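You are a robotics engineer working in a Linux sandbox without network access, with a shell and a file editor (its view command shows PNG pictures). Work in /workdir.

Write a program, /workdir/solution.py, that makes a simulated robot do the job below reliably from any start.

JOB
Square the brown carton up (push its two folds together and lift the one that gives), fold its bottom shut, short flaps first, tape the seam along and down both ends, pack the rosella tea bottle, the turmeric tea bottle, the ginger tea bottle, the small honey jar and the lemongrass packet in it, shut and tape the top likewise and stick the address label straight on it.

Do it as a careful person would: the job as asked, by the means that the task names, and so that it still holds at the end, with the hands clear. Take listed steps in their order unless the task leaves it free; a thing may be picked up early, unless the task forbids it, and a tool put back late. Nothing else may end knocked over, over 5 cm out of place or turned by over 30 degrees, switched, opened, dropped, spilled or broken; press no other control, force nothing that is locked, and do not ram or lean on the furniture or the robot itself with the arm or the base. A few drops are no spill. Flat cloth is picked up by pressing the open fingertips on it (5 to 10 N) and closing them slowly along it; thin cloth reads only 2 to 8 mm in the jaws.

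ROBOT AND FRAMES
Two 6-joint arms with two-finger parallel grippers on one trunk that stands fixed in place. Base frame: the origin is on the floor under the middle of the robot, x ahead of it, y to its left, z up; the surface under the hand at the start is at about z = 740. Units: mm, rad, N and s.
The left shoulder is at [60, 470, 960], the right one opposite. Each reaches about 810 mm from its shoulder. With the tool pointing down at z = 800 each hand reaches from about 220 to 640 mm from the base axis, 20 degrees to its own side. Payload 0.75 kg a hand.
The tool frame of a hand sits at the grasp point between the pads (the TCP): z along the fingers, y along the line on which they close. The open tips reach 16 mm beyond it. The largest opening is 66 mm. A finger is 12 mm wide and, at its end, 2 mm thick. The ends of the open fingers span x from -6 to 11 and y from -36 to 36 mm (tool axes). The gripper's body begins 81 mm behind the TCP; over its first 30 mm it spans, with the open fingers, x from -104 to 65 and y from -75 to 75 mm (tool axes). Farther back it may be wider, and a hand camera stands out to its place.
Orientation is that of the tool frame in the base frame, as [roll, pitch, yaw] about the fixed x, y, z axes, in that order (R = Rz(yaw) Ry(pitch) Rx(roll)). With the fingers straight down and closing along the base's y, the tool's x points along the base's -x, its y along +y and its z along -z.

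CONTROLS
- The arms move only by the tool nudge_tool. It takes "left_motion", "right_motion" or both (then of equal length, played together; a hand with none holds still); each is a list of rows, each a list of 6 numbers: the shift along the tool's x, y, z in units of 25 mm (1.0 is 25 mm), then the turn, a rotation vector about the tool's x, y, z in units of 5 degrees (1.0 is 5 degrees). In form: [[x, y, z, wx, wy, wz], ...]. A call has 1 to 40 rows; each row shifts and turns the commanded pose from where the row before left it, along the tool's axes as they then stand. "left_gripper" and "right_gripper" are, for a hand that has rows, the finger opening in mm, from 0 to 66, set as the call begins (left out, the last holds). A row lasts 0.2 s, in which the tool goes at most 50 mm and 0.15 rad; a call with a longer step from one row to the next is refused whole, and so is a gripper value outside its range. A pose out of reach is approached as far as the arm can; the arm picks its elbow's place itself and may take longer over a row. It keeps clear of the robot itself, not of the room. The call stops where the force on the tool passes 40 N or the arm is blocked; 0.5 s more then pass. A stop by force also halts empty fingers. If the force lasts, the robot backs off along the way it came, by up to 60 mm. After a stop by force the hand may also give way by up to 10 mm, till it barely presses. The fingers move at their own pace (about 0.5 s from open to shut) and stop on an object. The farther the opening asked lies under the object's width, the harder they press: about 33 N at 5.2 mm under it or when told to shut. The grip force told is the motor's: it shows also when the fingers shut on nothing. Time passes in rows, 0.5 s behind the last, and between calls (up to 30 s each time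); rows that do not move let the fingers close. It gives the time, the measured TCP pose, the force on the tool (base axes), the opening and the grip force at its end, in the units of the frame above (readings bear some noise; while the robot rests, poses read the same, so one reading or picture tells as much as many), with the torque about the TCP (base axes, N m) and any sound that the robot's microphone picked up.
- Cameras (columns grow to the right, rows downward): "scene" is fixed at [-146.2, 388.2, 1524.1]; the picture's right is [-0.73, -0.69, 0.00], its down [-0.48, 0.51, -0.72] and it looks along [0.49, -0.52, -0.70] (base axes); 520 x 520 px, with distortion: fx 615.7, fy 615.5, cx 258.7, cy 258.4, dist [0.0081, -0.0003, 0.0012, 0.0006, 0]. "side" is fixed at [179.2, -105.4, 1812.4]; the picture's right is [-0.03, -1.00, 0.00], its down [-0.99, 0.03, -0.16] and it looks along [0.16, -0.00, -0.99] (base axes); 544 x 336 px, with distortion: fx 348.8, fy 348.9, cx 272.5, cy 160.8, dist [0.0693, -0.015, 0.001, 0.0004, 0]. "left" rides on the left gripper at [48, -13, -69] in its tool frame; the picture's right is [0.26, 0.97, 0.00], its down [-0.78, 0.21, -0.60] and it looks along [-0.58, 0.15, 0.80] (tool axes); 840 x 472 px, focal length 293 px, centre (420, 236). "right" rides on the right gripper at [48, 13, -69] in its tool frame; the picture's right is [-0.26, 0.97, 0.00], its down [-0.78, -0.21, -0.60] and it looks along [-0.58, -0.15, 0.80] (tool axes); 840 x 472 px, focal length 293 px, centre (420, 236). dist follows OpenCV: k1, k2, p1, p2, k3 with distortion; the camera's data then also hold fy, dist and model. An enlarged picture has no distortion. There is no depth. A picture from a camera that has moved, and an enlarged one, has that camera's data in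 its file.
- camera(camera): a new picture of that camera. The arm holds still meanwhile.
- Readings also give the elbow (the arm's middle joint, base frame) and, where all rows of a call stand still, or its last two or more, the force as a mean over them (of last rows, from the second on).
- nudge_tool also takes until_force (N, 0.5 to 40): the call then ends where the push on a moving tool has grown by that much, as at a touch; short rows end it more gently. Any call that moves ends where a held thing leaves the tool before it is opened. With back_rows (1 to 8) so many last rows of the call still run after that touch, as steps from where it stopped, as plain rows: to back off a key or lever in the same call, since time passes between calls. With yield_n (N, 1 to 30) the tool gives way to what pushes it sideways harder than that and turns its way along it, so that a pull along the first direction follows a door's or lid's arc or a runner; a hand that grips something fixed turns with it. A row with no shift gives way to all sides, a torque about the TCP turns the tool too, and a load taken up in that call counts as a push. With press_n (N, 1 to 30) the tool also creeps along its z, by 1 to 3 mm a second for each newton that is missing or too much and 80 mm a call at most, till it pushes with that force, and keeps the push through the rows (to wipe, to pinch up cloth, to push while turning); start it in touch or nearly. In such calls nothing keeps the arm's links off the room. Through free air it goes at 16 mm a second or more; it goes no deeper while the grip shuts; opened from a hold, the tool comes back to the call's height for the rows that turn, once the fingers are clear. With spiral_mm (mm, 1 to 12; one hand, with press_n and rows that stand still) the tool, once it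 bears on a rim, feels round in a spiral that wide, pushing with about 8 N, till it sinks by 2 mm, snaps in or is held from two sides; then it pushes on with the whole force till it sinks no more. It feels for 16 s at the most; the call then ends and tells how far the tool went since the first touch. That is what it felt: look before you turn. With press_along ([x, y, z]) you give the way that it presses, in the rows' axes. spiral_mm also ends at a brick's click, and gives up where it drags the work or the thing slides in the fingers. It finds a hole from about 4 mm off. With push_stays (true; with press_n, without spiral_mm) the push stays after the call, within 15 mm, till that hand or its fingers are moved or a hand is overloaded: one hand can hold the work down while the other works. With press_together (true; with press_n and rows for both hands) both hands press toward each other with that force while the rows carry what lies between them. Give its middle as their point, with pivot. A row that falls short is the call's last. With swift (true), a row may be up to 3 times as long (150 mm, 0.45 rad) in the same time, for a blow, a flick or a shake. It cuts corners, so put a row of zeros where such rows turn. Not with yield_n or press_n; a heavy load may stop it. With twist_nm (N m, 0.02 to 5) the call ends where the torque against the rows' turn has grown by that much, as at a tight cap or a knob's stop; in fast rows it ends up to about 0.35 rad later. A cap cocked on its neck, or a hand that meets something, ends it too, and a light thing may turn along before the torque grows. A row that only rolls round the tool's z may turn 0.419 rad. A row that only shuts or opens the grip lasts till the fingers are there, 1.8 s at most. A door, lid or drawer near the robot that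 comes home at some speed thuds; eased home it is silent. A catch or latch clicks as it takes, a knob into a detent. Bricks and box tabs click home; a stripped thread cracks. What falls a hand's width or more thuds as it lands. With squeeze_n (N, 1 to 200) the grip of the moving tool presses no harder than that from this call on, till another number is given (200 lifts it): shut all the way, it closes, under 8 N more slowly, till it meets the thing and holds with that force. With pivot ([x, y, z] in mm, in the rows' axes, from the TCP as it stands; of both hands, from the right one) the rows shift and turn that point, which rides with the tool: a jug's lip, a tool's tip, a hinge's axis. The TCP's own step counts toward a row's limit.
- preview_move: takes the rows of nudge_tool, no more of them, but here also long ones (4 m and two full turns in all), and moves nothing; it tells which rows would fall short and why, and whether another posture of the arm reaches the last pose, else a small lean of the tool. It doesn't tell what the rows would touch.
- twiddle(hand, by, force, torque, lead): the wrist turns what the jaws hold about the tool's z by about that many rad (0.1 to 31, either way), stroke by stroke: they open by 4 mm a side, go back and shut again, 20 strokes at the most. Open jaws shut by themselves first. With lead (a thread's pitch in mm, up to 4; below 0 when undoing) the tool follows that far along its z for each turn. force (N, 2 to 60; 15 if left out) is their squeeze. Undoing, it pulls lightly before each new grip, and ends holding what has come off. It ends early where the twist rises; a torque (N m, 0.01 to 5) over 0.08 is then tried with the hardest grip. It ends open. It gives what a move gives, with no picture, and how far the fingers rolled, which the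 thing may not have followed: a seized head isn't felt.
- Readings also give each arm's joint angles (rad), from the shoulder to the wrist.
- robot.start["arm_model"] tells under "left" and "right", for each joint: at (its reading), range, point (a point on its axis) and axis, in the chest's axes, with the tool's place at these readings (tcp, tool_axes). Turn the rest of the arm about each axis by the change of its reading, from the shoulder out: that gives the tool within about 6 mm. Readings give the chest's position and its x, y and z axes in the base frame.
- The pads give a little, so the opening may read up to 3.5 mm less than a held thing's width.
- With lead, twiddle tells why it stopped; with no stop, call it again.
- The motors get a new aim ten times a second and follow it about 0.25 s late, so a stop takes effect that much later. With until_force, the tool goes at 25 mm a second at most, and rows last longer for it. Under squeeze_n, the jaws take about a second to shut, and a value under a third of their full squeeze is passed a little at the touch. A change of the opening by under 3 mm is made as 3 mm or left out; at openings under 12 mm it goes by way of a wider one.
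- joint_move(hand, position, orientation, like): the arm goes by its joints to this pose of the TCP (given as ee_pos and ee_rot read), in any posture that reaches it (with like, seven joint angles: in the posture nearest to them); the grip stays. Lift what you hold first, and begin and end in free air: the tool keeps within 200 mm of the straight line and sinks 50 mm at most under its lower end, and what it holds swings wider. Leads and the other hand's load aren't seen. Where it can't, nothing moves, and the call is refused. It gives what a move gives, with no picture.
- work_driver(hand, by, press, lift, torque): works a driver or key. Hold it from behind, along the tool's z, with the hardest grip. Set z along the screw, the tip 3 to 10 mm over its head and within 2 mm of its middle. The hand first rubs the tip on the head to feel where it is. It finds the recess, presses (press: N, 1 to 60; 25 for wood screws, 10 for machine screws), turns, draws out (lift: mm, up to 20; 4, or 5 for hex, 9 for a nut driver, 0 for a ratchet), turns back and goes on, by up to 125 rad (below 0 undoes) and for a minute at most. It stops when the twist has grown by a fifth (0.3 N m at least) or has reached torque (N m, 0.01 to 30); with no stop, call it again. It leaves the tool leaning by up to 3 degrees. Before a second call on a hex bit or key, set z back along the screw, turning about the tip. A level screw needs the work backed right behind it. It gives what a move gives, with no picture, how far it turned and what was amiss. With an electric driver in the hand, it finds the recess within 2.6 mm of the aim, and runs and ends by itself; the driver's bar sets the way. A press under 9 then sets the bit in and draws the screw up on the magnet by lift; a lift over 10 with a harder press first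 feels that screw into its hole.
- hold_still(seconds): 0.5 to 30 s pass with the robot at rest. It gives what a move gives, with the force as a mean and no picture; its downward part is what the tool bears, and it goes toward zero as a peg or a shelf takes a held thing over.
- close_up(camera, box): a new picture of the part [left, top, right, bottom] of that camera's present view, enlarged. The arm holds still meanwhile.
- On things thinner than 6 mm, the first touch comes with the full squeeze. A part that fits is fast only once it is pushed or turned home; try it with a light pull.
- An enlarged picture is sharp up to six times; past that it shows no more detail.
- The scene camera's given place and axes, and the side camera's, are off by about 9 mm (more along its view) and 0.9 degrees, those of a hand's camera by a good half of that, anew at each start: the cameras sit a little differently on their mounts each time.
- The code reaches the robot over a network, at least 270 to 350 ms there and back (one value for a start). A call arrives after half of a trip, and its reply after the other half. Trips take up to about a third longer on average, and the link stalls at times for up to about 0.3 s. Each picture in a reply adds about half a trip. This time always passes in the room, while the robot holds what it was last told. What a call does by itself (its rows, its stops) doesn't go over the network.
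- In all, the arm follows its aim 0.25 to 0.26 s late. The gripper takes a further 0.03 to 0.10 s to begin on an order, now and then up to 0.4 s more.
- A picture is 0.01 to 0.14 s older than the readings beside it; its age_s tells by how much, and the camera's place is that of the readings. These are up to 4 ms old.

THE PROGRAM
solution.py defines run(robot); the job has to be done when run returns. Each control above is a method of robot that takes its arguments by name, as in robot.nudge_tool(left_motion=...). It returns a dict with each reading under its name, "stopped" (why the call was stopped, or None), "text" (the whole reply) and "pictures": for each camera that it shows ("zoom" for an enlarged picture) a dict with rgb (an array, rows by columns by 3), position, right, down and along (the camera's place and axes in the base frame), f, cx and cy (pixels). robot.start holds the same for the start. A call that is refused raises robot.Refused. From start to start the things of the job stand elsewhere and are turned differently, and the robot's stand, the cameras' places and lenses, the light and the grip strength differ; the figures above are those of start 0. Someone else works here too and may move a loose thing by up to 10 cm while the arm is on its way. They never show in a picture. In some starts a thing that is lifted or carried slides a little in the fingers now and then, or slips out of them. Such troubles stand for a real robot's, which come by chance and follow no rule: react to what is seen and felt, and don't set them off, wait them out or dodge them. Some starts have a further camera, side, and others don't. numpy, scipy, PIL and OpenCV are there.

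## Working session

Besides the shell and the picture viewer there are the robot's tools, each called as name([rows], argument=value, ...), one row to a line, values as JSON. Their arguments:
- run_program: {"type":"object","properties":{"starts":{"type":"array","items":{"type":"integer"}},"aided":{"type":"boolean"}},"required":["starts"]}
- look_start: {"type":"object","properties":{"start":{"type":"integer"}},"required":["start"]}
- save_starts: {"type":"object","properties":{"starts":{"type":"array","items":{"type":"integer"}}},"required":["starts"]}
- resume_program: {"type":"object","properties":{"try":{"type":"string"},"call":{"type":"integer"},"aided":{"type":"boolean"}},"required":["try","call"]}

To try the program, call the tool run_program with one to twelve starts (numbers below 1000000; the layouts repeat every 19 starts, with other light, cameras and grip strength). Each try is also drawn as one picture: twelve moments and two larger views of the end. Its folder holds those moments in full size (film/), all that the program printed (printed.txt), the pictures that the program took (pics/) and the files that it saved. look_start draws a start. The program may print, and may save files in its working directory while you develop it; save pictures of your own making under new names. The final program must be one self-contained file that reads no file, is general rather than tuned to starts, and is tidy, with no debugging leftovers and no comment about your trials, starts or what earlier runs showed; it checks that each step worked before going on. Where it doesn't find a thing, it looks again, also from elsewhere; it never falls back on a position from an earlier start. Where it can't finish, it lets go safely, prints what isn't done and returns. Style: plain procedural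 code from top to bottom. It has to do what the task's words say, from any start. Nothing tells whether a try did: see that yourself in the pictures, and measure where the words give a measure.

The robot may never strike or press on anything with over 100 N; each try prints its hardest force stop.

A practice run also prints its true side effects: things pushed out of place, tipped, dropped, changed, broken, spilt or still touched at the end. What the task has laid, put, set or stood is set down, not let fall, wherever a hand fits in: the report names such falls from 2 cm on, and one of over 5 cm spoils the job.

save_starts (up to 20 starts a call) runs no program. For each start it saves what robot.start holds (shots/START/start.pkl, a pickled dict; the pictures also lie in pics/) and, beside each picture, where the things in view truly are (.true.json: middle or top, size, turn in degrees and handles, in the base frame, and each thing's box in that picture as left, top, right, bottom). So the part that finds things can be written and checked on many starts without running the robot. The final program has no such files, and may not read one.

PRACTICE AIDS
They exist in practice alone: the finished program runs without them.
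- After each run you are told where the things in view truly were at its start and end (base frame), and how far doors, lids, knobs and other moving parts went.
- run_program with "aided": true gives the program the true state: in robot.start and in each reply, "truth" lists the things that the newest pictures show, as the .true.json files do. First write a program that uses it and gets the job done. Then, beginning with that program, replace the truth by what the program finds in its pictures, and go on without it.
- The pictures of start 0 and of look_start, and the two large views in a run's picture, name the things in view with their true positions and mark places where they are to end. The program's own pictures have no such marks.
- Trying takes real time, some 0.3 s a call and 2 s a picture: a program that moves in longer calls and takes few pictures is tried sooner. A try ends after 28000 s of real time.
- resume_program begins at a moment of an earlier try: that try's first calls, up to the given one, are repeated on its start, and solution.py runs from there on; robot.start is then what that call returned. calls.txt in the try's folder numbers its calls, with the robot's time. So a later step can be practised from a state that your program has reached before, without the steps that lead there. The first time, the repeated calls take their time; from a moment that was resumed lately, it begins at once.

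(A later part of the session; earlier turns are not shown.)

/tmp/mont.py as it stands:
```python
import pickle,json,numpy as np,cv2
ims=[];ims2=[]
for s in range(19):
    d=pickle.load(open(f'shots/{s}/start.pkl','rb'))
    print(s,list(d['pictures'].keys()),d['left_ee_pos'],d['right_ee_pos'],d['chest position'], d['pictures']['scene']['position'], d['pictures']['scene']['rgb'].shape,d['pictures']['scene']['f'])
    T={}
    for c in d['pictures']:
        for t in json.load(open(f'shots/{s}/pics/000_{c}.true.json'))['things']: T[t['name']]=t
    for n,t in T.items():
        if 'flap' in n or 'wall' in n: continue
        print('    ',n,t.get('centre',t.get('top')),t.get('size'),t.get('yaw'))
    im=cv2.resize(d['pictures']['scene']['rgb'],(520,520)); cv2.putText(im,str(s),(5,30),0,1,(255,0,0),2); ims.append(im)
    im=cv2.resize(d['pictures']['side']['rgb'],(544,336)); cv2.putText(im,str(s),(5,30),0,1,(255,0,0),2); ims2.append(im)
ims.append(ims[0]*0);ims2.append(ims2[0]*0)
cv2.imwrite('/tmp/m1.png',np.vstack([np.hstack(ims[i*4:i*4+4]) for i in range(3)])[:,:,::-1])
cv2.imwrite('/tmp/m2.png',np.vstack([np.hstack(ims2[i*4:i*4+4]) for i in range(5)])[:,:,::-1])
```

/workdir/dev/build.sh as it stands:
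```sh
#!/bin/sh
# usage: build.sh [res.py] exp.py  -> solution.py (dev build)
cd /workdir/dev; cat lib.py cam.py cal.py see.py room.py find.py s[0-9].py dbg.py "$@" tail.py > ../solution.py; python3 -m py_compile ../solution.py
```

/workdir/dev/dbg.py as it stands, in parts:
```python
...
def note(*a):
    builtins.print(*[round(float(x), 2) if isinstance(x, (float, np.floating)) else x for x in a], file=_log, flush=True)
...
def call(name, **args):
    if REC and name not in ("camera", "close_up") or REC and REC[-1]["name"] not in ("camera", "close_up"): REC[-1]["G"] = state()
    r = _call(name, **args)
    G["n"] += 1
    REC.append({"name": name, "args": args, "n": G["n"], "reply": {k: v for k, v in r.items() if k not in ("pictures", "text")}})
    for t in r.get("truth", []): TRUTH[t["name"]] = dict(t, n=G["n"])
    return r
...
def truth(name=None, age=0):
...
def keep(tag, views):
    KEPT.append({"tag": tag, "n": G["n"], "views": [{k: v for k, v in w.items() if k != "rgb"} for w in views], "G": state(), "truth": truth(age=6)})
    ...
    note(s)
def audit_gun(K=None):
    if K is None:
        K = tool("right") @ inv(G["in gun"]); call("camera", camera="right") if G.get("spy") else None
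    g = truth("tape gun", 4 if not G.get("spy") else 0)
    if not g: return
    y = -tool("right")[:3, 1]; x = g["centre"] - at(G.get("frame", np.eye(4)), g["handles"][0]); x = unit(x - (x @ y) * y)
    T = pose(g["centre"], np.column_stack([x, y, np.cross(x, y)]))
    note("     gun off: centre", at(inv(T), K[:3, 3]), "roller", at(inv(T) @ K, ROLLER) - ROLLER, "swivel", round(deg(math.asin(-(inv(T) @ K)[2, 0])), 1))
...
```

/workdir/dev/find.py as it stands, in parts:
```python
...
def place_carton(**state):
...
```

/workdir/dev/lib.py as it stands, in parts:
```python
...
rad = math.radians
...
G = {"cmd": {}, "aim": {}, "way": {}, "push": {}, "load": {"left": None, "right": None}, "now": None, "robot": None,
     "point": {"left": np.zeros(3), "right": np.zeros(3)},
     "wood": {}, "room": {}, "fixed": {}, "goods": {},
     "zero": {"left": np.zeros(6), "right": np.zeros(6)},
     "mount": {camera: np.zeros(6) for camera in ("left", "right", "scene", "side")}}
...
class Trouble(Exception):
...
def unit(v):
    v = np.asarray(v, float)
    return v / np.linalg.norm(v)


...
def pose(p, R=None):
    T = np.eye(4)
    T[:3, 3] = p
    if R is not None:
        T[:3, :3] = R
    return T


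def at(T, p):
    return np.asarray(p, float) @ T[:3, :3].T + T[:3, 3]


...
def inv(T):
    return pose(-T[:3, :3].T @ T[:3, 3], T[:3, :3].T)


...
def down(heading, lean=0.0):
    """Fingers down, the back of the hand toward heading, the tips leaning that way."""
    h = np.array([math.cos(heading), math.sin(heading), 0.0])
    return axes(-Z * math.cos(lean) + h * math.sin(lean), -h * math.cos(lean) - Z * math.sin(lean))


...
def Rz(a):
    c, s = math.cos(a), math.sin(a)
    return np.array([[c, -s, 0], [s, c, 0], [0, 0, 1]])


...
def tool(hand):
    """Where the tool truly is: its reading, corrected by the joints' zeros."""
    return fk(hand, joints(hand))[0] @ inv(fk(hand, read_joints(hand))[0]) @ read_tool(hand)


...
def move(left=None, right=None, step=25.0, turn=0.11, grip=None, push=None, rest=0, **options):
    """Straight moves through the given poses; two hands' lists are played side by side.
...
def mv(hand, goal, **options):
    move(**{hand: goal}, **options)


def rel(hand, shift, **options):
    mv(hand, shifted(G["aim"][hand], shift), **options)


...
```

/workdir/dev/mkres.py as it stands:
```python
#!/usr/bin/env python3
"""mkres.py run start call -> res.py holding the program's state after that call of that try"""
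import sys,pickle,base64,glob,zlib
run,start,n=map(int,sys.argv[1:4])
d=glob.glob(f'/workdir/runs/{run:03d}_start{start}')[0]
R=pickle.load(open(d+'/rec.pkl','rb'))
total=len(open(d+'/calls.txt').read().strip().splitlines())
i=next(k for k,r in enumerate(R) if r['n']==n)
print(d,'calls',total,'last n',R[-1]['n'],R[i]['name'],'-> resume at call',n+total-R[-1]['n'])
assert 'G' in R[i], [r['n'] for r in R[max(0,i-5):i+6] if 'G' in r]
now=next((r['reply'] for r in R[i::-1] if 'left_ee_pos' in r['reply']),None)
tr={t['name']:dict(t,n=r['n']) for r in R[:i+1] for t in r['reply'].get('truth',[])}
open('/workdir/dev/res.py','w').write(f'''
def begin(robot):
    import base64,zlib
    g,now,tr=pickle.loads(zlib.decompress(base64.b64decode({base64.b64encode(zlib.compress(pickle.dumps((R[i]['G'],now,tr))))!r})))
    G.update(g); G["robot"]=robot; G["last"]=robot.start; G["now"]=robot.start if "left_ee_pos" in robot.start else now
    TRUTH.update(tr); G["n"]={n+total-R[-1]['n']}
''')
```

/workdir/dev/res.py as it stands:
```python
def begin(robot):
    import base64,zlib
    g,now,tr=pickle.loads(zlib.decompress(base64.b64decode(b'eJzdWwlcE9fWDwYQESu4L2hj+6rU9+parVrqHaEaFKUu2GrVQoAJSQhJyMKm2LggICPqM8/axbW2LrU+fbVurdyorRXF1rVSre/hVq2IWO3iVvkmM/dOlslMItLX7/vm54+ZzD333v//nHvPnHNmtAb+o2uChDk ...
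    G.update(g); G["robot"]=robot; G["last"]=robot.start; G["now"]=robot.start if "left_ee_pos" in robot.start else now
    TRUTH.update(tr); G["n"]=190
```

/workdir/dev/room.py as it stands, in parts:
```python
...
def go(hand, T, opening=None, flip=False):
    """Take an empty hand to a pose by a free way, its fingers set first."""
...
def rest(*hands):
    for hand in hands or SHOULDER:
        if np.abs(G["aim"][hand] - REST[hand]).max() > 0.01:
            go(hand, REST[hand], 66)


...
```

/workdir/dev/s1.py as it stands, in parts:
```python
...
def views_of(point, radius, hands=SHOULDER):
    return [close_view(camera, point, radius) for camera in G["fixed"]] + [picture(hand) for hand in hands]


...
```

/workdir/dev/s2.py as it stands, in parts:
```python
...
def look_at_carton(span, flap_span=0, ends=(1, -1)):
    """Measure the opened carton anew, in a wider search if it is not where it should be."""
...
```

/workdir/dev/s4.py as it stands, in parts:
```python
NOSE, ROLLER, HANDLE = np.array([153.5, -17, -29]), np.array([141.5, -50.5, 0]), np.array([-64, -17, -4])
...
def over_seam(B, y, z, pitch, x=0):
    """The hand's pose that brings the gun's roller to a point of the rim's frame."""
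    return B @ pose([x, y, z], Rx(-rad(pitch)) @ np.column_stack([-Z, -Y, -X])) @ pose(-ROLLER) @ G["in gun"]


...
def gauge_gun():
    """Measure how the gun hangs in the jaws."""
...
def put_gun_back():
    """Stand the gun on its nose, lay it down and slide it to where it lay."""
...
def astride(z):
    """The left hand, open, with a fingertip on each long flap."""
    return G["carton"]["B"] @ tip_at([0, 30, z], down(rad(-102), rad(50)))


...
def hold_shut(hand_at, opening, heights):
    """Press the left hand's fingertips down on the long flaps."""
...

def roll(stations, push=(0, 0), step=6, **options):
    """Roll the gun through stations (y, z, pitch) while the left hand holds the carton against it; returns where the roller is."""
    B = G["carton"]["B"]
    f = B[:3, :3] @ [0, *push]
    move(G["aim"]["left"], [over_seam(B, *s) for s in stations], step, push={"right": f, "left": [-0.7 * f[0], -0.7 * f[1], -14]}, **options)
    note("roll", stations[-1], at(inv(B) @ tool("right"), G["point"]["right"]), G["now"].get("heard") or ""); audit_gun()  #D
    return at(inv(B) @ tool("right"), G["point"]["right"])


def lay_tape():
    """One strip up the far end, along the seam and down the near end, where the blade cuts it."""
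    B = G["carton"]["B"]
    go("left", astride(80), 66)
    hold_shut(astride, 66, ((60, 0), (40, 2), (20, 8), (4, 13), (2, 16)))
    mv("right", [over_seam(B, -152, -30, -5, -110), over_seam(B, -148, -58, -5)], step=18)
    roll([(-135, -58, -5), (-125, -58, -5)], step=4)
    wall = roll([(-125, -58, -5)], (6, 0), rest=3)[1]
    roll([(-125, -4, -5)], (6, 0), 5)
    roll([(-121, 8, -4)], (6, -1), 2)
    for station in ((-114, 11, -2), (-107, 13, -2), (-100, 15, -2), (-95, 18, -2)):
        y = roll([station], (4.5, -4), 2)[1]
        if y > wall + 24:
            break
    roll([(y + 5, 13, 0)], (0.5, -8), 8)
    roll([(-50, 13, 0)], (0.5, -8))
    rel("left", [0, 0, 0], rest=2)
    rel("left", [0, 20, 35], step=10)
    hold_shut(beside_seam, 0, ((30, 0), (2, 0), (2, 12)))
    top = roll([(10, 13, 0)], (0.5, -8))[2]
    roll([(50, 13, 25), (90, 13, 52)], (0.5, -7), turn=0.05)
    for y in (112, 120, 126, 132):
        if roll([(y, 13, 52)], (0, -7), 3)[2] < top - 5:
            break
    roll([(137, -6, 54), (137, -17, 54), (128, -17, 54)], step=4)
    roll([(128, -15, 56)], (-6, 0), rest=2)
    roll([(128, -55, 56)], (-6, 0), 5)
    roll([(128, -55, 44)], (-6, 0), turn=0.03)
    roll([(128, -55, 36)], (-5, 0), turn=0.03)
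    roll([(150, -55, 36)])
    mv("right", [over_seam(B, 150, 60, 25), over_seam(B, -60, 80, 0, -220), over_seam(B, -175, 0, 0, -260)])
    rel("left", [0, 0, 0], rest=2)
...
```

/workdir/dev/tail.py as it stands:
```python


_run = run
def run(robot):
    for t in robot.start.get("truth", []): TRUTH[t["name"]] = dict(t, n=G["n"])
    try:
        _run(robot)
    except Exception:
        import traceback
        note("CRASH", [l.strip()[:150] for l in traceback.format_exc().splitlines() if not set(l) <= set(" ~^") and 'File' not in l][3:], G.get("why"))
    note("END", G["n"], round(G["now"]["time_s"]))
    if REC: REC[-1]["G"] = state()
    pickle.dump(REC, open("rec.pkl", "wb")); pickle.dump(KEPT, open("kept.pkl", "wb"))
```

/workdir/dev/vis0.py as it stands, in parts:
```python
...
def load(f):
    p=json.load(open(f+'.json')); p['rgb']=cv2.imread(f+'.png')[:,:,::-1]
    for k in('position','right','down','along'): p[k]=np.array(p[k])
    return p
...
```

View /tmp/a.png

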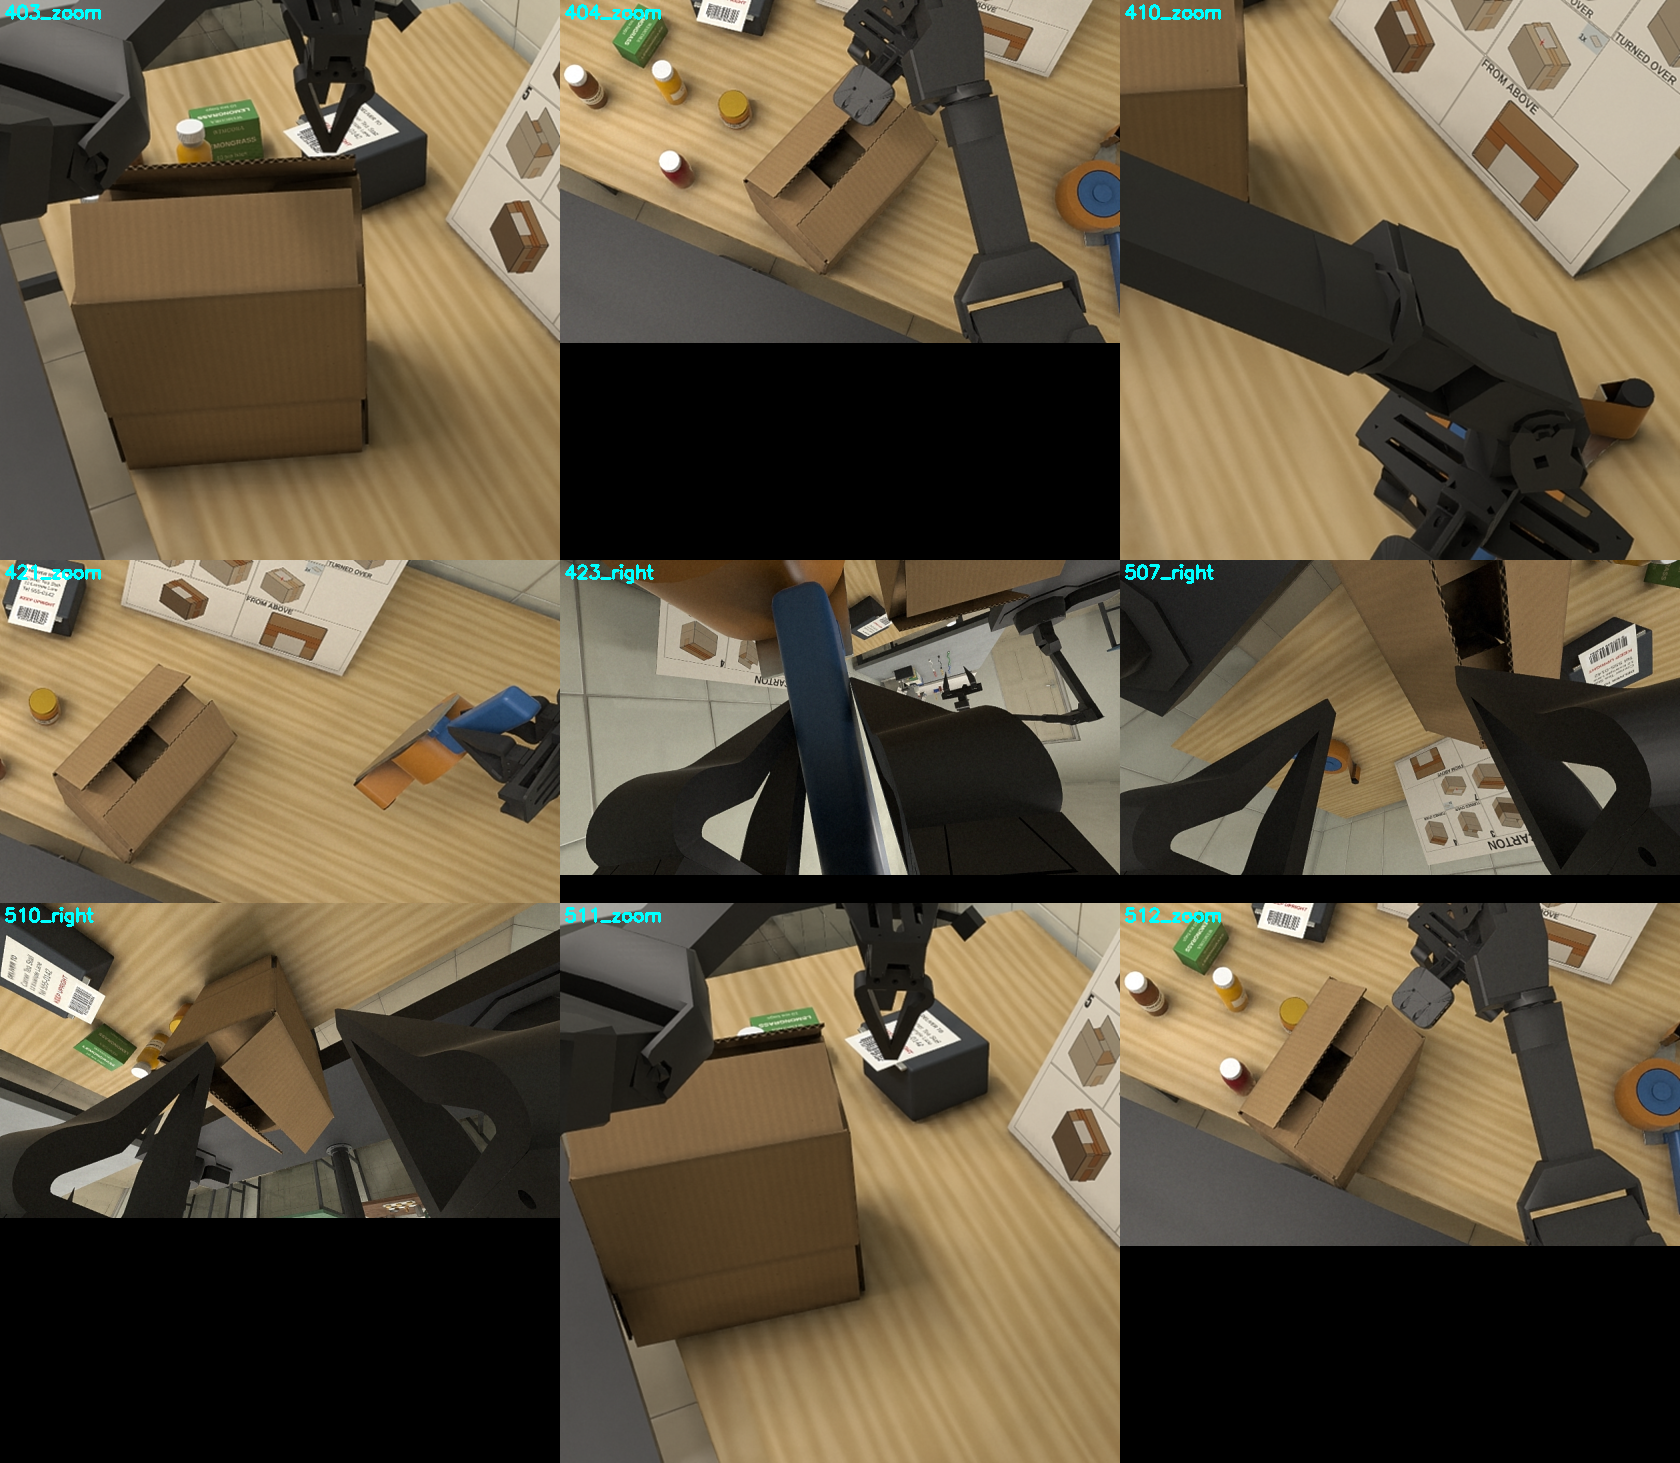

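```bash
cd /workdir/dev
python3 - <<'E'
s=open('s4.py').read()
i=s.index('def roll(stations')
s=s[:i]+'''def roll(stations, push=(0, 0), step=6, **options):
    """Roll the gun through stations (y, z, pitch) while the left hand holds the carton against it; returns the station reached."""
    B = G["carton"]["B"]
    f = B[:3, :3] @ [0, *push]
    move(G["aim"]["left"], [over_seam(B, *s) for s in stations], step, push={"right": f, "left": [-0.7 * f[0], -0.7 * f[1], -14]}, **options)
    reached = np.array([*at(inv(B) @ tool("right"), G["point"]["right"])[1:], stations[-1][2]])
    G["heard"] = str(G["now"].get("heard"))
    audit_roller(stations[-1], push)  #D
    if np.abs(reached - stations[-1]).max() > 22:
        raise Trouble("the tape gun does not follow the carton")
    return reached


def bear_on(station, push, times=3):
    """Press the roller on a face and follow it as far as the gun gives in the jaws, so that the push is true."""
    for _ in range(times):
        station = np.where([*push, 0], roll([station], push, rest=2), station)
    return station


def tape_stretch(station, way, push, lengths):
    """Tape stretch by stretch along a face, again and harder where no tape is heard to run; returns the last station."""
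    way, push = np.array([*way, 0.0]), np.array(push, float)
    station, limit = bear_on(station, push), 1.45 * np.abs(push).max()
    for length in lengths:
        reached = roll([station + way * length], push, 5)
        while "rip" not in G["heard"] and np.abs(push).max() * 1.2 < limit:
            roll([station], push * 0.3, 8)
            push = push * 1.2
            station = bear_on(station, push, 2)
            reached = roll([station + way * length], push, 5)
        station = np.where([*push, 0], reached, station + way * length)
    return station


def lay_tape():
    """One strip up the far end, along the seam and down the near end, where the blade cuts it."""
    B = G["carton"]["B"]
    go("left", astride(80), 66)
    hold_shut(astride, 66, ((60, 0), (40, 2), (20, 8), (4, 13), (2, 16)))
    mv("right", [over_seam(B, -152, -30, -5, -110), over_seam(B, -148, -56, -5)], step=18)
    gauge_gun()
    roll([(-135, -56, -5), (-124, -56, -5)], step=4)
    tape_stretch((-122, -56, -5), (0, 1), (6.5, 0), (20, 20, 16))
    roll([(-128, 2, -5)], step=3)
    roll([(-126, 16, -3), (-118, 27, 0), (-106, 26, 0), (-102, 15, 0)], step=4)
    station = tape_stretch((-102, 15, 0), (1, 0), (0, -8), (22, 30))
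    rel("left", [0, 0, 0], rest=2)
    rel("left", [0, 20, 35], step=10)
    hold_shut(beside_seam, 0, ((30, 0), (2, 0), (2, 12)))
    station = tape_stretch(station, (1, 0), (0, -8), (40, 40, 40, 32))
    roll([station + [16, 0, 0]], (0, -7), 3)
    roll([(130, 22, 5), (137, 18, 56)], turn=0.06)
    roll([(139, 0, 56), (138, -15, 56), (125, -15, 56)], step=4)
    station = tape_stretch((123, -15, 56), (0, -1), (-6.5, 0), (18, 22))
    for pitch in (46, 38, 31, 25):
        roll([(*station[:2], pitch)], (-6, 0), turn=0.03)
        if "snap" in G["heard"]:
            break
    roll([(150, -55, pitch)])
    mv("right", [over_seam(B, 150, 60, 25), over_seam(B, -60, 80, 0, -220), over_seam(B, -175, 0, 0, -260)])
    rel("left", [0, 0, 0], rest=2)
    rel("left", [0, 30, 60], step=10)
    place_carton(flaps=[90, 90, 90, 90])
    rest("left")
'''
open('s4.py','w').write(s)
s=open('dbg.py').read()
i=s.index('def audit_gun'); j=s.index('def spy')
s=s[:i]+'''def true_gun(age):
    g = truth("tape gun", age)
    if not g: return None
    d = unit(g["centre"] - at(G.get("frame", np.eye(4)), g["handles"][0])); z = unit(np.cross(d, -tool("right")[:3, 1]))
    return pose(g["centre"], np.column_stack([d, np.cross(z, d), z]) @ Rz(-math.atan2(17, 103.4)))
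def audit_gun(K):
    T = true_gun(4)
    if T is not None: note("     gun off: centre", at(inv(T), K[:3, 3]), "roller", at(inv(T) @ K, ROLLER) - ROLLER)
def audit_roller(station, push):
    B = G["carton"]["B"]; s = f"roll #{G['n']} {np.round(station).astype(int)} {np.round(push, 1)} fk {at(inv(B) @ tool('right'), G['point']['right']).round().astype(int)} {G['heard'] if G['heard'] != 'None' else ''}"
    if G.get("spy"):
        call("camera", camera="right"); T = true_gun(0); c = truth("brown carton")
        if T is not None: s += f" true {at(inv(B) @ T, ROLLER).round().astype(int)}"
        if c: s += f" C {at(inv(B), c['centre'])[:2].round().astype(int)}"
    note(s)
'''+s[j:]
open('dbg.py','w').write(s)
E
cat dryx.py; sed -n 1,80p dry2.py; ./mkres.py 67 3 383 || ./mkres.py 67 3 382; python3 - <<'E'
import pickle
R=pickle.load(open('/workdir/runs/067_start3/rec.pkl','rb'))
print([(r['n'],r['name'][:5],'G' in r) for r in R if 368<r['n']<386])
E
```

```text
M['audit_gun']=lambda *a:0
M['fit']=lambda v,m,spans,*a,**k:(np.zeros(len(spans)),0.6)
_g=M['grip_gun']
def gg(turn): r.held=22; _g(turn)
M['grip_gun']=gg
M['note']=lambda *a,_n=M['note']: None if a and str(a[0]) in('roll','gauge','transfer') else _n(*a)
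M['spy']=lambda:0
#!/usr/bin/env python3
"""dry2.py layouts...: kinematic dry run of ../solution.py, finders replaced by the truth"""
import sys,pickle,os,time,numpy as np
sys.path.insert(0,'/workdir/dev')
from lay import things
os.makedirs('/tmp/dry',exist_ok=True); os.chdir('/tmp/dry')
NEAR={1:280,7:240,10:260,11:230,13:270}
def one(s):
    M={}; exec(compile(open('/workdir/solution.py').read(),'solution.py','exec'),M); globals().update({k:v for k,v in M.items() if k not in('things','os','time','sys')})
    d=things(s); s0=pickle.load(open(f'/workdir/shots/{s}/start.pkl','rb'))
    class R:
        class Refused(Exception): pass
        def __init__(s):
            s.now={k:v for k,v in s0.items() if k!='pictures'}; s.start=dict(s.now)
            s.T={h:pose(s.now[h+'_ee_pos'],Rot.from_euler('xyz',s.now[h+'_ee_rot']).as_matrix()) for h in SHOULDER}
            s.q={h:np.delete(np.array(s.now[h+'_joint angles']),2) for h in SHOULDER}
        def reply(s,dt):
            r=s.now=dict(s.now,stopped=None); r['time_s']+=dt
            for h in SHOULDER:
                T=fk(h,s.q[h])[0]; r[h+'_ee_pos']=list(T[:3,3]); r[h+'_ee_rot']=list(Rot.from_matrix(T[:3,:3]).as_euler('xyz')); r[h+'_joint angles']=list(np.insert(s.q[h],2,0))
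            return r
        def nudge_tool(s,**k):
            for h in SHOULDER:
                for row in k.get(h+'_motion',[]):
                    n=len(k[h+'_motion']); row=np.array(row)
                    if np.linalg.norm(row[:3])>2 or np.linalg.norm(row[3:])*rad(5)>0.15: note('DRY: row too long',row)
                    s.T[h]=s.T[h]@pose(row[:3]*25,Rot.from_rotvec(row[3:]*rad(5)).as_matrix())
                    q=follow(h,[s.T[h]],s.q[h],0)
                    if q is None: note('DRY: unreachable',h,s.T[h][:3,3].round())
                    else: s.q[h]=q[0]
                if h+'_gripper' in k:
                    g=k[h+'_gripper']
                    if g==0 and k.get('squeeze_n',200)>=20 and 'held' in s.__dict__ and s.held: g=s.held; s.held=None
                    elif g==0 and s.now[h+'_finger_gap'] not in (66,) and k.get('squeeze_n') in (3,6,200): g=min(s.now[h+'_finger_gap'],3) if k['squeeze_n']!=3 else s.now[h+'_finger_gap']
                    s.now[h+'_finger_gap']=g
            return s.reply(1+0.2*n)
        def joint_move(s,hand,position,orientation,like):
            s.T[hand]=pose(position,Rot.from_euler('xyz',orientation).as_matrix()); s.q[hand]=np.delete(like,2); return s.reply(3)
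        def hold_still(s,seconds): return s.reply(seconds)
    r=R()
    M['lag']=lambda *a:np.zeros(6); M['give']=lambda *a:np.zeros(6)
    def calibrate():
        near=NEAR.get(s,185); G['table']={'near':near,'left':420,'far':max(600,d['address label']['centre'][0]+110)}; furnish(near,G['table']['far']); G['room']['unknown']=[]; rest(); return []
    M['calibrate']=calibrate; M['views_of']=lambda *a,**k:[]; M['picture']=lambda *a,**k:{}; M['close_view']=lambda *a,**k:{}; M['keep']=lambda *a:0
    M['fit_frame']=M['audit_goods']=M['audit_carton']=M['cs']=M['st']=lambda *a,**k:0
    M['chart']=lambda views,c,p:np.zeros(p.shape[:2],np.float32); M['refined']=lambda v,T,*a,**k:(T,0.9)
    def fr(t,dy=0): return pose([*t['centre'][:2],TABLE],Rz(rad(t['yaw']+dy)))
    def places(values,points,shapes,yaws=(0,),number=1,allowed=1):
        c=shapes[0][0]
        if c==(0,-75): return [(1,G['flat'] if 'flat' in G else fr(d.get('brown carton',{'centre':[460 if s==1 else 420,-150 if s==1 else -250],'yaw':-90}),90))]
        if c==(36,8.5): return [(1,fr(d.get('blue tape gun',{'centre':[NEAR.get(s,185)+200,-490],'yaw':10})))]
        return [(1,fr(d['address label'],90))]
    M['places']=places
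    def spots_of(views,kind,xs,ys,n):
        if n==1: r.held=GOODS[kind]['width']; return [(1,pose([np.mean(xs),np.mean(ys),TABLE],G['goods']['packet'][:3,:3] if kind=='packet' else np.eye(3)))]
        have=[T for k,T in G['goods'].items() if k.startswith(kind) and T is not None]
        return [(1,T) for T in have or [fr(t) for k,t in d.items() if k.endswith(kind)]]
    M['spots_of']=spots_of; M['fit_carton']=lambda *a:0.5
    if os.path.exists('/workdir/dev/dryx.py'): exec(open('/workdir/dev/dryx.py').read(),dict(globals(),M=M,r=r,d=d,s=s))
    t=time.time(); M['run'](r); print('##',s,'cpu %.0f'%(time.time()-t)); print(''.join(l for l in open('log.txt') if not l.startswith(('flat ','gun ','label ','bottle [','jar [','packet [','last look'))).replace('  ',' '),end='')
for s in map(int,sys.argv[1:]): one(s)
/workdir/runs/067_start3 calls 462 last n 462 nudge_tool -> resume at call 383
[(369, 'nudge', True), (370, 'nudge', True), (371, 'nudge', True), (372, 'nudge', True), (373, 'close', False), (374, 'close', False), (375, 'camer', False), (376, 'camer', True), (377, 'joint', True), (378, 'joint', True), (379, 'joint', True), (380, 'nudge', True), (381, 'nudge', True), (382, 'nudge', True), (383, 'nudge', True), (384, 'nudge', True), (385, 'nudge', True)]
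```

```bash
cd /workdir/dev; ./mkres.py 67 3 376 && cat > e38.py <<'E'
def run(robot):
    begin(robot); G["spy"]=1
    try:
        lay_tape()
    except Trouble as why:
        note("TROUBLE", why); raise
    put_gun_back(); rest(); look_at_carton(15)
    B=G["carton"]["B"]; go("right", B @ pose([0,-185,75], down(rad(90), rad(5))), 66); keep("taped", views_of(B[:3,3],170,["right"]))
E
./build.sh res.py e38.py && echo ok
```

```text
/workdir/runs/067_start3 calls 462 last n 462 camera -> resume at call 376
ok
```

resume_program(try="067_start3", call=376, aided=true)

```text
start 3: the program ran to its end; ended at 797 s after 55 calls; force stops 1, the hardest at 40 N; side effects: order carton back bottom is still touched; order carton front bottom is still touched; order gun is still touched; picture: runs/068_start3/film.png
truly, at the start (base frame, mm): brown carton middle [349.0, -175.0, 742.0], turned -75.0 degrees; rosella tea bottle middle [310.0, 1.0, 795.0], turned 140.0 degrees; brown carton inside top [291.0, -190.0, 818.0], turned -75.0 degrees; turmeric tea bottle middle [402.0, 162.0, 795.0], turned 49.0 degrees; ginger tea bottle middle [344.0, 283.0, 795.0], turned -18.0 degrees; small honey jar middle [407.0, 50.0, 772.0], turned -82.0 degrees; lemongrass packet middle [466.0, 251.0, 770.0], turned 174.0 degrees; address label middle [572.0, 131.0, 815.0], turned -82.0 degrees; brown carton left wall middle [340.0, -141.0, 748.0], turned to 2.0 degrees (shut 90.0, open 0.0); brown carton left top flap middle [436.0, -114.0, 748.0], turned to 0.0 degrees (shut 90.0, open 0.0); brown carton front top flap middle [449.0, -147.0, 742.0], turned to 0.0 degrees (shut 90.0, open 0.0); brown carton back wall middle [389.0, -319.0, 751.0],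 turned to 178.0 degrees (shut 90.0, open 0.0); brown carton left bottom flap middle [243.0, -167.0, 748.0], turned to 0.0 degrees (shut 90.0, open 0.0); brown carton front bottom flap middle [249.0, -202.0, 742.0], turned to 0.0 degrees (shut 90.0, open 0.0); brown carton back top flap middle [489.0, -292.0, 751.0], turned to 0.0 degrees (shut 90.0, open 0.0); brown carton back bottom flap middle [288.0, -347.0, 751.0], turned to 0.0 degrees (shut 90.0, open 0.0)
truly, at the end (base frame, mm): brown carton middle [297.0, -213.0, 881.0], turned -22.0 degrees; rosella tea bottle middle [276.0, 89.0, 795.0], turned 140.0 degrees; brown carton inside top [326.0, -141.0, 941.0], turned -22.0 degrees; turmeric tea bottle middle [402.0, 162.0, 795.0], turned 49.0 degrees; ginger tea bottle middle [344.0, 283.0, 795.0], turned -18.0 degrees; small honey jar middle [407.0, 50.0, 772.0], turned -82.0 degrees; lemongrass packet middle [466.0, 251.0, 770.0], turned 174.0 degrees; address label middle [572.0, 131.0, 815.0], turned -82.0 degrees; brown carton front bottom flap middle [312.0, -177.0, 947.0], turned to 90.5 degrees (shut 90.0, open 0.0); brown carton back bottom flap middle [347.0, -108.0, 946.0], turned to 90.5 degrees (shut 90.0, open 0.0); brown carton left bottom flap middle [260.0, -116.0, 938.0], turned to 97.8 degrees (shut 90.0, open 0.0); brown carton right bottom flap middle [398.0, -169.0, 939.0], turned to 96.3 degrees (shut 90.0, open 0.0); blue tape gun middle [485.0, -211.0, 1050.0], turned 0.0 degrees; brown carton back wall middle [361.0, -73.0, 881.0], turned to 92.6 degrees (shut 90.0, open 0.0); brown carton left wall middle [225.0, -101.0, 881.0], turned to 87.4 degrees (shut 90.0, open 0.0); brown carton right wall middle [433.0, -184.0, 881.0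], turned to 87.4 degrees (shut 90.0, open 0.0)
truly, parts that move: brown carton left wall turns from 90 (shut) to 0 (open) degrees: 2 at the start, 2 to 87.9 on the way, 87.4 at the end; brown carton left top flap turns from 90 (shut) to 0 (open) degrees: 0 at the start, 0 to 0 on the way, 0 at the end; brown carton front top flap turns from 90 (shut) to 0 (open) degrees: 0 at the start, 0 to 1.5 on the way, 0.4 at the end; brown carton back wall turns from 90 (shut) to 0 (open) degrees: 178 at the start, 92.1 to 178 on the way, 92.6 at the end; brown carton left bottom flap turns from 90 (shut) to 0 (open) degrees: 0 at the start, 0 to 166.9 on the way, 97.8 at the end; brown carton front bottom flap turns from 90 (shut) to 0 (open) degrees: 0 at the start, -13.3 to 90.5 on the way, 90.5 at the end; brown carton back top flap turns from 90 (shut) to 0 (open) degrees: 0 at the start, 0 to 16.2 on the way, 5.5 at the end; brown carton back bottom flap turns from 90 (shut) to 0 (open) degrees: 0 at the start, -15.9 to 90.5 on the way, 90.5 at the end
```

```bash
cd /workdir/dev; ./log | cut -c1-220
```

```text
## /workdir/runs/068_start3
hold #384 t=738 |l [313 -138 964] e=[-1 -2 2] F=[1 -5 25] g=65.9
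 C=[320 -222 881] -19.7/90 bb=90 fb=90 lb=98 lw=87 rb=96 rw=87
gauge [0. 0.8 0.2 0.2] 0.64
 gun off: centre [2.2 1. -0.2] roller [1.1 -1.8 1.2]
roll #390 [-124 -56 -5] [0 0] fk [-1 -126 -57] true [0 -127 -55] C [-78 5]
roll #392 [-122 -56 -5] [6.5 0.] fk [1 -111 -57] rip true [1 -128 -61] C [-77 5]
roll #394 [-111 -56 -5] [6.5 0.] fk [1 -102 -57] true [3 -127 -62] C [-77 5]
roll #396 [-102 -56 -5] [6.5 0.] fk [0 -96 -56] true [0 -127 -62] C [-77 5]
roll #398 [-96 -36 -5] [6.5 0.] fk [-1 -93 -38] true [-1 -127 -44] C [-77 5]
roll #400 [-96 -56 -5] [2. 0.] fk [0 -94 -58] true [-1 -126 -64] C [-77 5]
roll #402 [-96 -56 -5] [7.8 0.] fk [1 -90 -58] true [-3 -128 -65] C [-77 5]
roll #404 [-90 -56 -5] [7.8 0.] fk [2 -83 -57] true [-3 -127 -64] C [-77 5]
roll #406 [-83 -36 -5] [7.8 0.] fk [-1 -79 -37] true [-5 -128 -43] C [-77 5]
roll #408 [-83 -56 -5] [2.3 0.] fk [1 -79 -54] true [-3 -127 -61] C [-77 5]
roll #410 [-83 -56 -5] [9.4 0.] fk [3 -75 -55] true [-5 -126 -62] C [-77 5]
roll #412 [-75 -56 -5] [9.4 0.] fk [2 -68 -57] true [-6 -128 -65] C [-77 5]
roll #414 [-68 -36 -5] [9.4 0.] fk [0 -57 -39] true [-8 -118 -47] C [-76 16]
roll #416 [-57 -16 -5] [9.4 0.] fk [-1 -53 -22] true [-10 -117 -29] C [-77 17]
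roll #418 [-53 0 -5] [9.4 0.] fk [2 -40 -2] true [-10 -104 -9] C [-76 30]
roll #420 [-128 2 -5] [0 0] fk [-1 -129 2] true [4 -130 -8] C [-76 30]
roll #422 [-102 15 0] [0 0] fk [-1 -103 13] true [5 -105 2] C [-76 30]
roll #424 [-102 15 0] [0. -8.] fk [-5 -105 6] true [1 -106 -6] C [-76 30]
roll #426 [-102 6 0] [0. -8.] fk [-7 -105 -5] true [-2 -107 -16] C [-76 30]
roll #428 [-102 -5 0] [0. -8.] fk [-7 -105 -14] true [-1 -106 -25] C [-76 30]
roll #430 [-80 -14 0] [0. -8.] fk [-15 -102 -30] true [-8 -105 -41] C [-76 30]
TROUBLE the tape gun does not follow the carton
CRASH ['station = tape_stretch((-102, 15, 0), (1, 0), (0, -8), (22, 30))', 'reached = roll([station + way * length], push, 5)', 'raise Trouble("the tape gun does not follow the carton")', '<run_path>.Trouble: the tape gu
END 431 796
```

```bash
cd /workdir/dev; for r in 48 49 50; do ./log $r | cut -c1-150 | head -24; done; python3 - <<'E'
import pickle
R=pickle.load(open('/workdir/runs/068_start3/rec.pkl','rb'))
print([(r['n'],r['reply'].get('right_finger_gap'),r['reply'].get('right_grasp_force'),r['reply'].get('right_contact_force')) for r in R if r['name']=='nudge_tool' and r['n']>388][:17])
E
ls ../runs/068_start3/pics/*.png | tail -24 | xargs -n1 basename | tr '\n' ' '; ./mont.py -c 2 -w 800 $(ls /workdir/runs/068_start3/pics/*.png | sort | tail -21 | sed -n '1p;5p;14p;16p')
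```

```text
## /workdir/runs/048_start14
[335.4 -126. 947.]
near F=[-6. 5. -6.] g=22 roller=[0.7 -167.8 -45.9] psi=-5 side=0.3 e=[0.8 1.6 3.9]
 C=[292 -188 881] -32.1/90 bb=90.4 fb=90.3 lb=91.1 lw=87.4 rb=92.3 rw=87.4
 tcp in gun [-66. -17. -5.4] beta 49.4 roller [477.2 -216.7 901.1]
(-135, -55, -5) F=[8. -7. -3.] g=22 roller=[1. -132. -53.4] psi=-5 side=0.3 e=[-0.6 2.1 0.6]
 C=[292 -188 881] -32.1/90 bb=90.4 fb=90.3 lb=91.1 lw=87.4 rb=92.3 rw=87.4
(-125.5, -55, -5) F=[7. -7. -2.] g=22 roller=[1. -127.4 -53.7] psi=-5 side=0.7 e=[-1.1 -1.7 0.5]
 C=[292 -188 881] -32.1/90 bb=90.4 fb=90.3 lb=91.1 lw=87.4 rb=92.3 rw=87.4
(-125.5, -55, -5) F=[5. -9. -4.] g=22 roller=[1.1 -123.7 -54.3] psi=-5 side=0.5 e=[-0.6 2.7 0.8] <heard: rip>
 C=[292 -188 881] -32.1/90 bb=90.4 fb=90.3 lb=91.1 lw=87.4 rb=92.3 rw=87.4
(-125.5, -25, -5) F=[3. -6. -9.] g=22 roller=[3.7 -121.8 -23.9] psi=-6 side=0.8 e=[0.2 5.5 0.5] <heard: rip>
 C=[292 -188 881] -32.1/90 bb=90.4 fb=90.3 lb=91.1 lw=87.4 rb=92.3 rw=87.4
(-125.5, 2, -5) F=[-5. -1. -6.] g=22 roller=[4.4 -118.6 5.6] psi=-6 side=1.1 e=[2.6 7.8 2.6] <heard: rip>
 C=[292 -188 881] -32.1/90 bb=90.4 fb=90.3 lb=91.1 lw=87.4 rb=92.3 rw=87.4
(-122, 10.5, -3) F=[7. -8. -1.] g=22 roller=[3.3 -115.3 10.6] psi=-4 side=0.4 e=[2.3 8.6 -0.6]
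 C=[292 -188 881] -32.1/90 bb=90.4 fb=90.3 lb=91.1 lw=87.4 rb=92.3 rw=87.4
(-100, 14, 0) F=[8. -9. -1.] g=22 roller=[-9.8 -123.3 -2.7] psi=3 side=-1.1 e=[-12. -22.6 -17.1]
 C=[292 -188 881] -32.1/90 bb=90.4 fb=90.3 lb=91.1 lw=87.4 rb=92.3 rw=87.4
(-70, 14, 0) F=[7. -11. -0.] g=22 roller=[-12.2 -116.4 -5.5] psi=5 side=-1.1 e=[-16. -42.3 -20.1] <heard: rip>
 C=[292 -188 881] -32.1/90 bb=90.4 fb=90.3 lb=91.1 lw=87.4 rb=92.3 rw=87.4
## /workdir/runs/049_start14
[335.4 -126. 947.]
 tcp in gun [-65.5 -16.9 -5.] beta 49.2 roller [477. -216.6 901.2]
(-125.5, -55, -5) F=[8. -7. -3.] g=22 roller=[-0.5 -126.7 -54.8] psi=-5 side=0.3 e=[-0.9 -2. -0.2]
 C=[292 -188 881] -32.1/90 bb=90.4 fb=90.3 lb=91.1 lw=87.4 rb=92.3 rw=87.4
(-125.5, -55, -5) F=[4. -7. -5.] g=22 roller=[-1. -124.6 -55.2] psi=-5 side=0.2 e=[-1.8 1.9 -0.6]
 C=[292 -188 881] -32.1/90 bb=90.4 fb=90.3 lb=91.1 lw=87.4 rb=92.3 rw=87.4
(-95, 15, 0) F=[8. -6. -0.] g=22 roller=[4.1 -66.7 16.3] psi=-4 side=0.4 e=[5.3 28.9 1.9]
 C=[292 -188 881] -32.1/90 bb=90.4 fb=90.3 lb=91.1 lw=87.4 rb=92.3
(-90, 14, 0) F=[7. -4. 6.] g=22 roller=[3.6 -67.4 13.3] psi=-3 side=0.7 e=[3.3 22.9 -0.] <heard: rip>
 C=[292 -189 881] -32.1/90 bb=90.4 fb=90.4 lb=91.1 lw=87.4 rb=92.3
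(-65, 14, 0) F=[5. -5. 9.] g=22 roller=[-0.6 -48.1 12.7] psi=-2 side=0.2 e=[1.1 16.2 -0.4] <heard: rip>
 C=[292 -189 881] -32.1/90 bb=90.4 fb=90.4 lb=91.1 lw=87.4 rb=92.3
left off C=[293 -187 881] -32.1/90 bb=90.3 fb=90.3 lb=91.1 lw=87.4 rb=92.3
side t=306 |l [376 -80 965] e=[2.9 -0.1 1.5] F=[5 -5 25] g=0
(20, 14, 0) F=[4. -2. 8.] g=22 roller=[-3.9 34.2 12.4] psi=-2 side=-0.2 e=[-0.5 13.7 -0.8] <heard: rip, rip>
 C=[292 -188 881] -32.1/90 bb=90.4 bt=-0.9 fb=90.3 lb=91.1 lw=87.4 rb=92.3
(95, 14, 0) F=[1. -1. 4.] g=22 roller=[-7.6 116.6 10.1] psi=-3 side=-0.6 e=[-3.5 21.2 -3.7] <heard: rip, rip>
 C=[292 -188 881] -32.1/90 bb=90.4 fb=90.3 lb=91.1 lw=87.4 rb=92.3 rw=87.4
(105, 14, 25) F=[-4. -3. -6.] g=22 roller=[-12.3 123.8 4.9] psi=22 side=-1.1 e=[-4.9 19.6 -8.8]
 C=[292 -188 881] -32.1/90 bb=90.4 fb=90.3 lb=91.1 lw=87.4 rb=92.3 rw=87.4
(127, -12, 45) F=[-0. 1. -2.] g=22 roller=[-9.5 130.1 -16.9] psi=44 side=-0.8 e=[-1.5 3.9 -4.1]
 C=[292 -188 881] -32.1/90 bb=90.4 fb=90.3 lb=91.1 lw=87.4 rb=92.3 rw=87.4
(125.5, -18, 45) F=[-1. 2. -2.] g=22 roller=[-10. 124.4 -23.3] psi=44 side=-1.1 e=[-0.9 -0.5 -4.7]
## /workdir/runs/050_start14
[335.4 -126. 947.]
 tcp in gun [-65.5 -16.9 -5.] beta 49.2 roller [477. -216.6 901.2]
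(-125, -58, -5) F=[8. -7. -3.] g=22 roller=[0.5 -127.1 -57.9] psi=-5 side=0.7 e=[-0.7 -2.6 0.4]
(-125, -58, -5) F=[6. -11. -2.] g=22 roller=[-0.5 -119.8 -57.4] psi=-6 side=-0.2 e=[-0.1 8.5 0.7] <heard: rip>
(-125, -6, -5) F=[-6. -1. -9.] g=23 roller=[3.1 -115.8 -3.7] psi=-7 side=0.5 e=[1.1 13.4 2.3] <heard: rip>
(-124, 6, -4) F=[2. -4. -7.] g=23 roller=[3.2 -110.8 9.9] psi=-6 side=0.6 e=[3. 17.2 4.2]
(-114, 13, -2) F=[7. -9. 2.] g=23 roller=[0.2 -111.3 9.5] psi=-3 side=0.3 e=[-1.8 7.2 -3.6] <heard: rip>
(-95, 13, 0) F=[8. -9. -1.] g=23 roller=[-7.1 -114.9 -2.] psi=2 side=-0.7 e=[-10.6 -16.4 -15.6]
(-55, 13, 0) F=[8. -13. -2.] g=23 roller=[-13.9 -109.8 -5.2] psi=7 side=-1.1 e=[-17.1 -49. -19.] <heard: rip>
left off C=[277 -147 892] -21.1/90 bb=90.3 fb=90.3 lb=91.1 lw=87.4 rb=92.2 rw=87.4
side t=307 |l [383 -77 965] e=[10.1 3.4 1.6] F=[-4 6 18] g=0
(10, 13, 0) F=[10. -14. -2.] g=25 roller=[0.3 -61.8 -2.5] psi=9 side=2.2 e=[-14.2 -61.5 -17.8]
(100, 13, 52) F=[-5. -5. -3.] g=23 roller=[10.6 103.9 4.7] psi=49 side=5.9 e=[-5.4 11.7 -14.8]
(122, 9, 52) F=[-4. -7. -2.] g=23 roller=[12.4 120.4 3.9] psi=50 side=6.4 e=[-4.6 5.4 -10.6] <heard: rip>
(125, 0, 52) F=[1. 2. 4.] g=23 roller=[14.1 111.1 5.8] psi=53 side=6.3 e=[-3.7 -7.6 1.9] <heard: rip>
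(125, -12, 52) F=[-0. 2. 3.] g=22 roller=[20.4 86.3 8.7] psi=57 side=7.0 e=[0. -33.4 20.6] <heard: rip>
(125, -60, 52) F=[1. 1. 10.] g=24 roller=[24.2 72. -2.4] psi=63 side=7.6 e=[6.3 -48.3 50.4] <heard: rip>
(125, -60, 44) F=[5. 6. 9.] g=24 roller=[26.1 71.1 -0.8] psi=55 side=8.8 e=[8.4 -48.1 51.3]
(127, -60, 36) F=[4. 5. 13.] g=24 roller=[28.2 71.1 0.6] psi=47 side=9.7 e=[12.3 -49. 51.9]
(150, -60, 36) F=[-2. -5. 8.] g=26 roller=[26.1 102.3 -3.1] psi=46 side=9.0 e=[13.2 -38.4 44.9] <heard: rip>
free C=[283 -145 881] -19.1/90 bb=90.5 fb=90.4 lb=92.7 lw=88.9 rb=94.4 rw=88.9
[(390, 21.8, 26.0, [13.5, 3.8, -1.4]), (392, 22.6, 25.9, [12.1, 0.8, -3.0]), (394, 22.9, 26.5, [15.7, 1.5, -2.1]), (396, 23.7, 26.2, [17.3, 0.8, -1.6]), (398, 24.1, 25.7, [8.1, -1.4, -9.2]), (400, 24.1, 26.0, [5.6, -0.1, -0.7]), (402, 24.4, 26.0, [6.6, -2.2, -2.4]), (404, 25.2, 25.5, [18.2, 0.2, -2.0]), (406, 25.5, 26.0, [8.1, -2.2, -8.9]), (408, 25.5, 26.1, [3.2, -0.4, 0.1]), (410, 26.3, 25.8, [6.6, -3.4, -2.3]), (412, 27.4, 26.2, [20.5, 1.2, -3.5]), (414, 27.4, 25.6, [9.2, -1.4, -9.6]), (416, 28.1, 26.3, [11.9, -1.6, -11.5]), (418, 28.1, 25.5, [8.4, -2.7, -9.7]), (420, 21.8, 26.2, [-11.3, -2.2, -8.5]), (422, 21.8, 26.6, [12.2, 3.3, 1.8])]
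435_zoom.png 436_left.png 437_right.png 439_right.png 441_right.png 443_right.png 445_right.png 447_right.png 449_right.png 451_right.png 454_right.png 456_right.png 458_right.png 460_right.png 462_right.png 464_right.png 466_right.png 468_right.png 470_right.png 472_right.png 474_right.png 476_right.png 478_right.png 480_right.png ['/workdir/runs/068_start3'] 4
```

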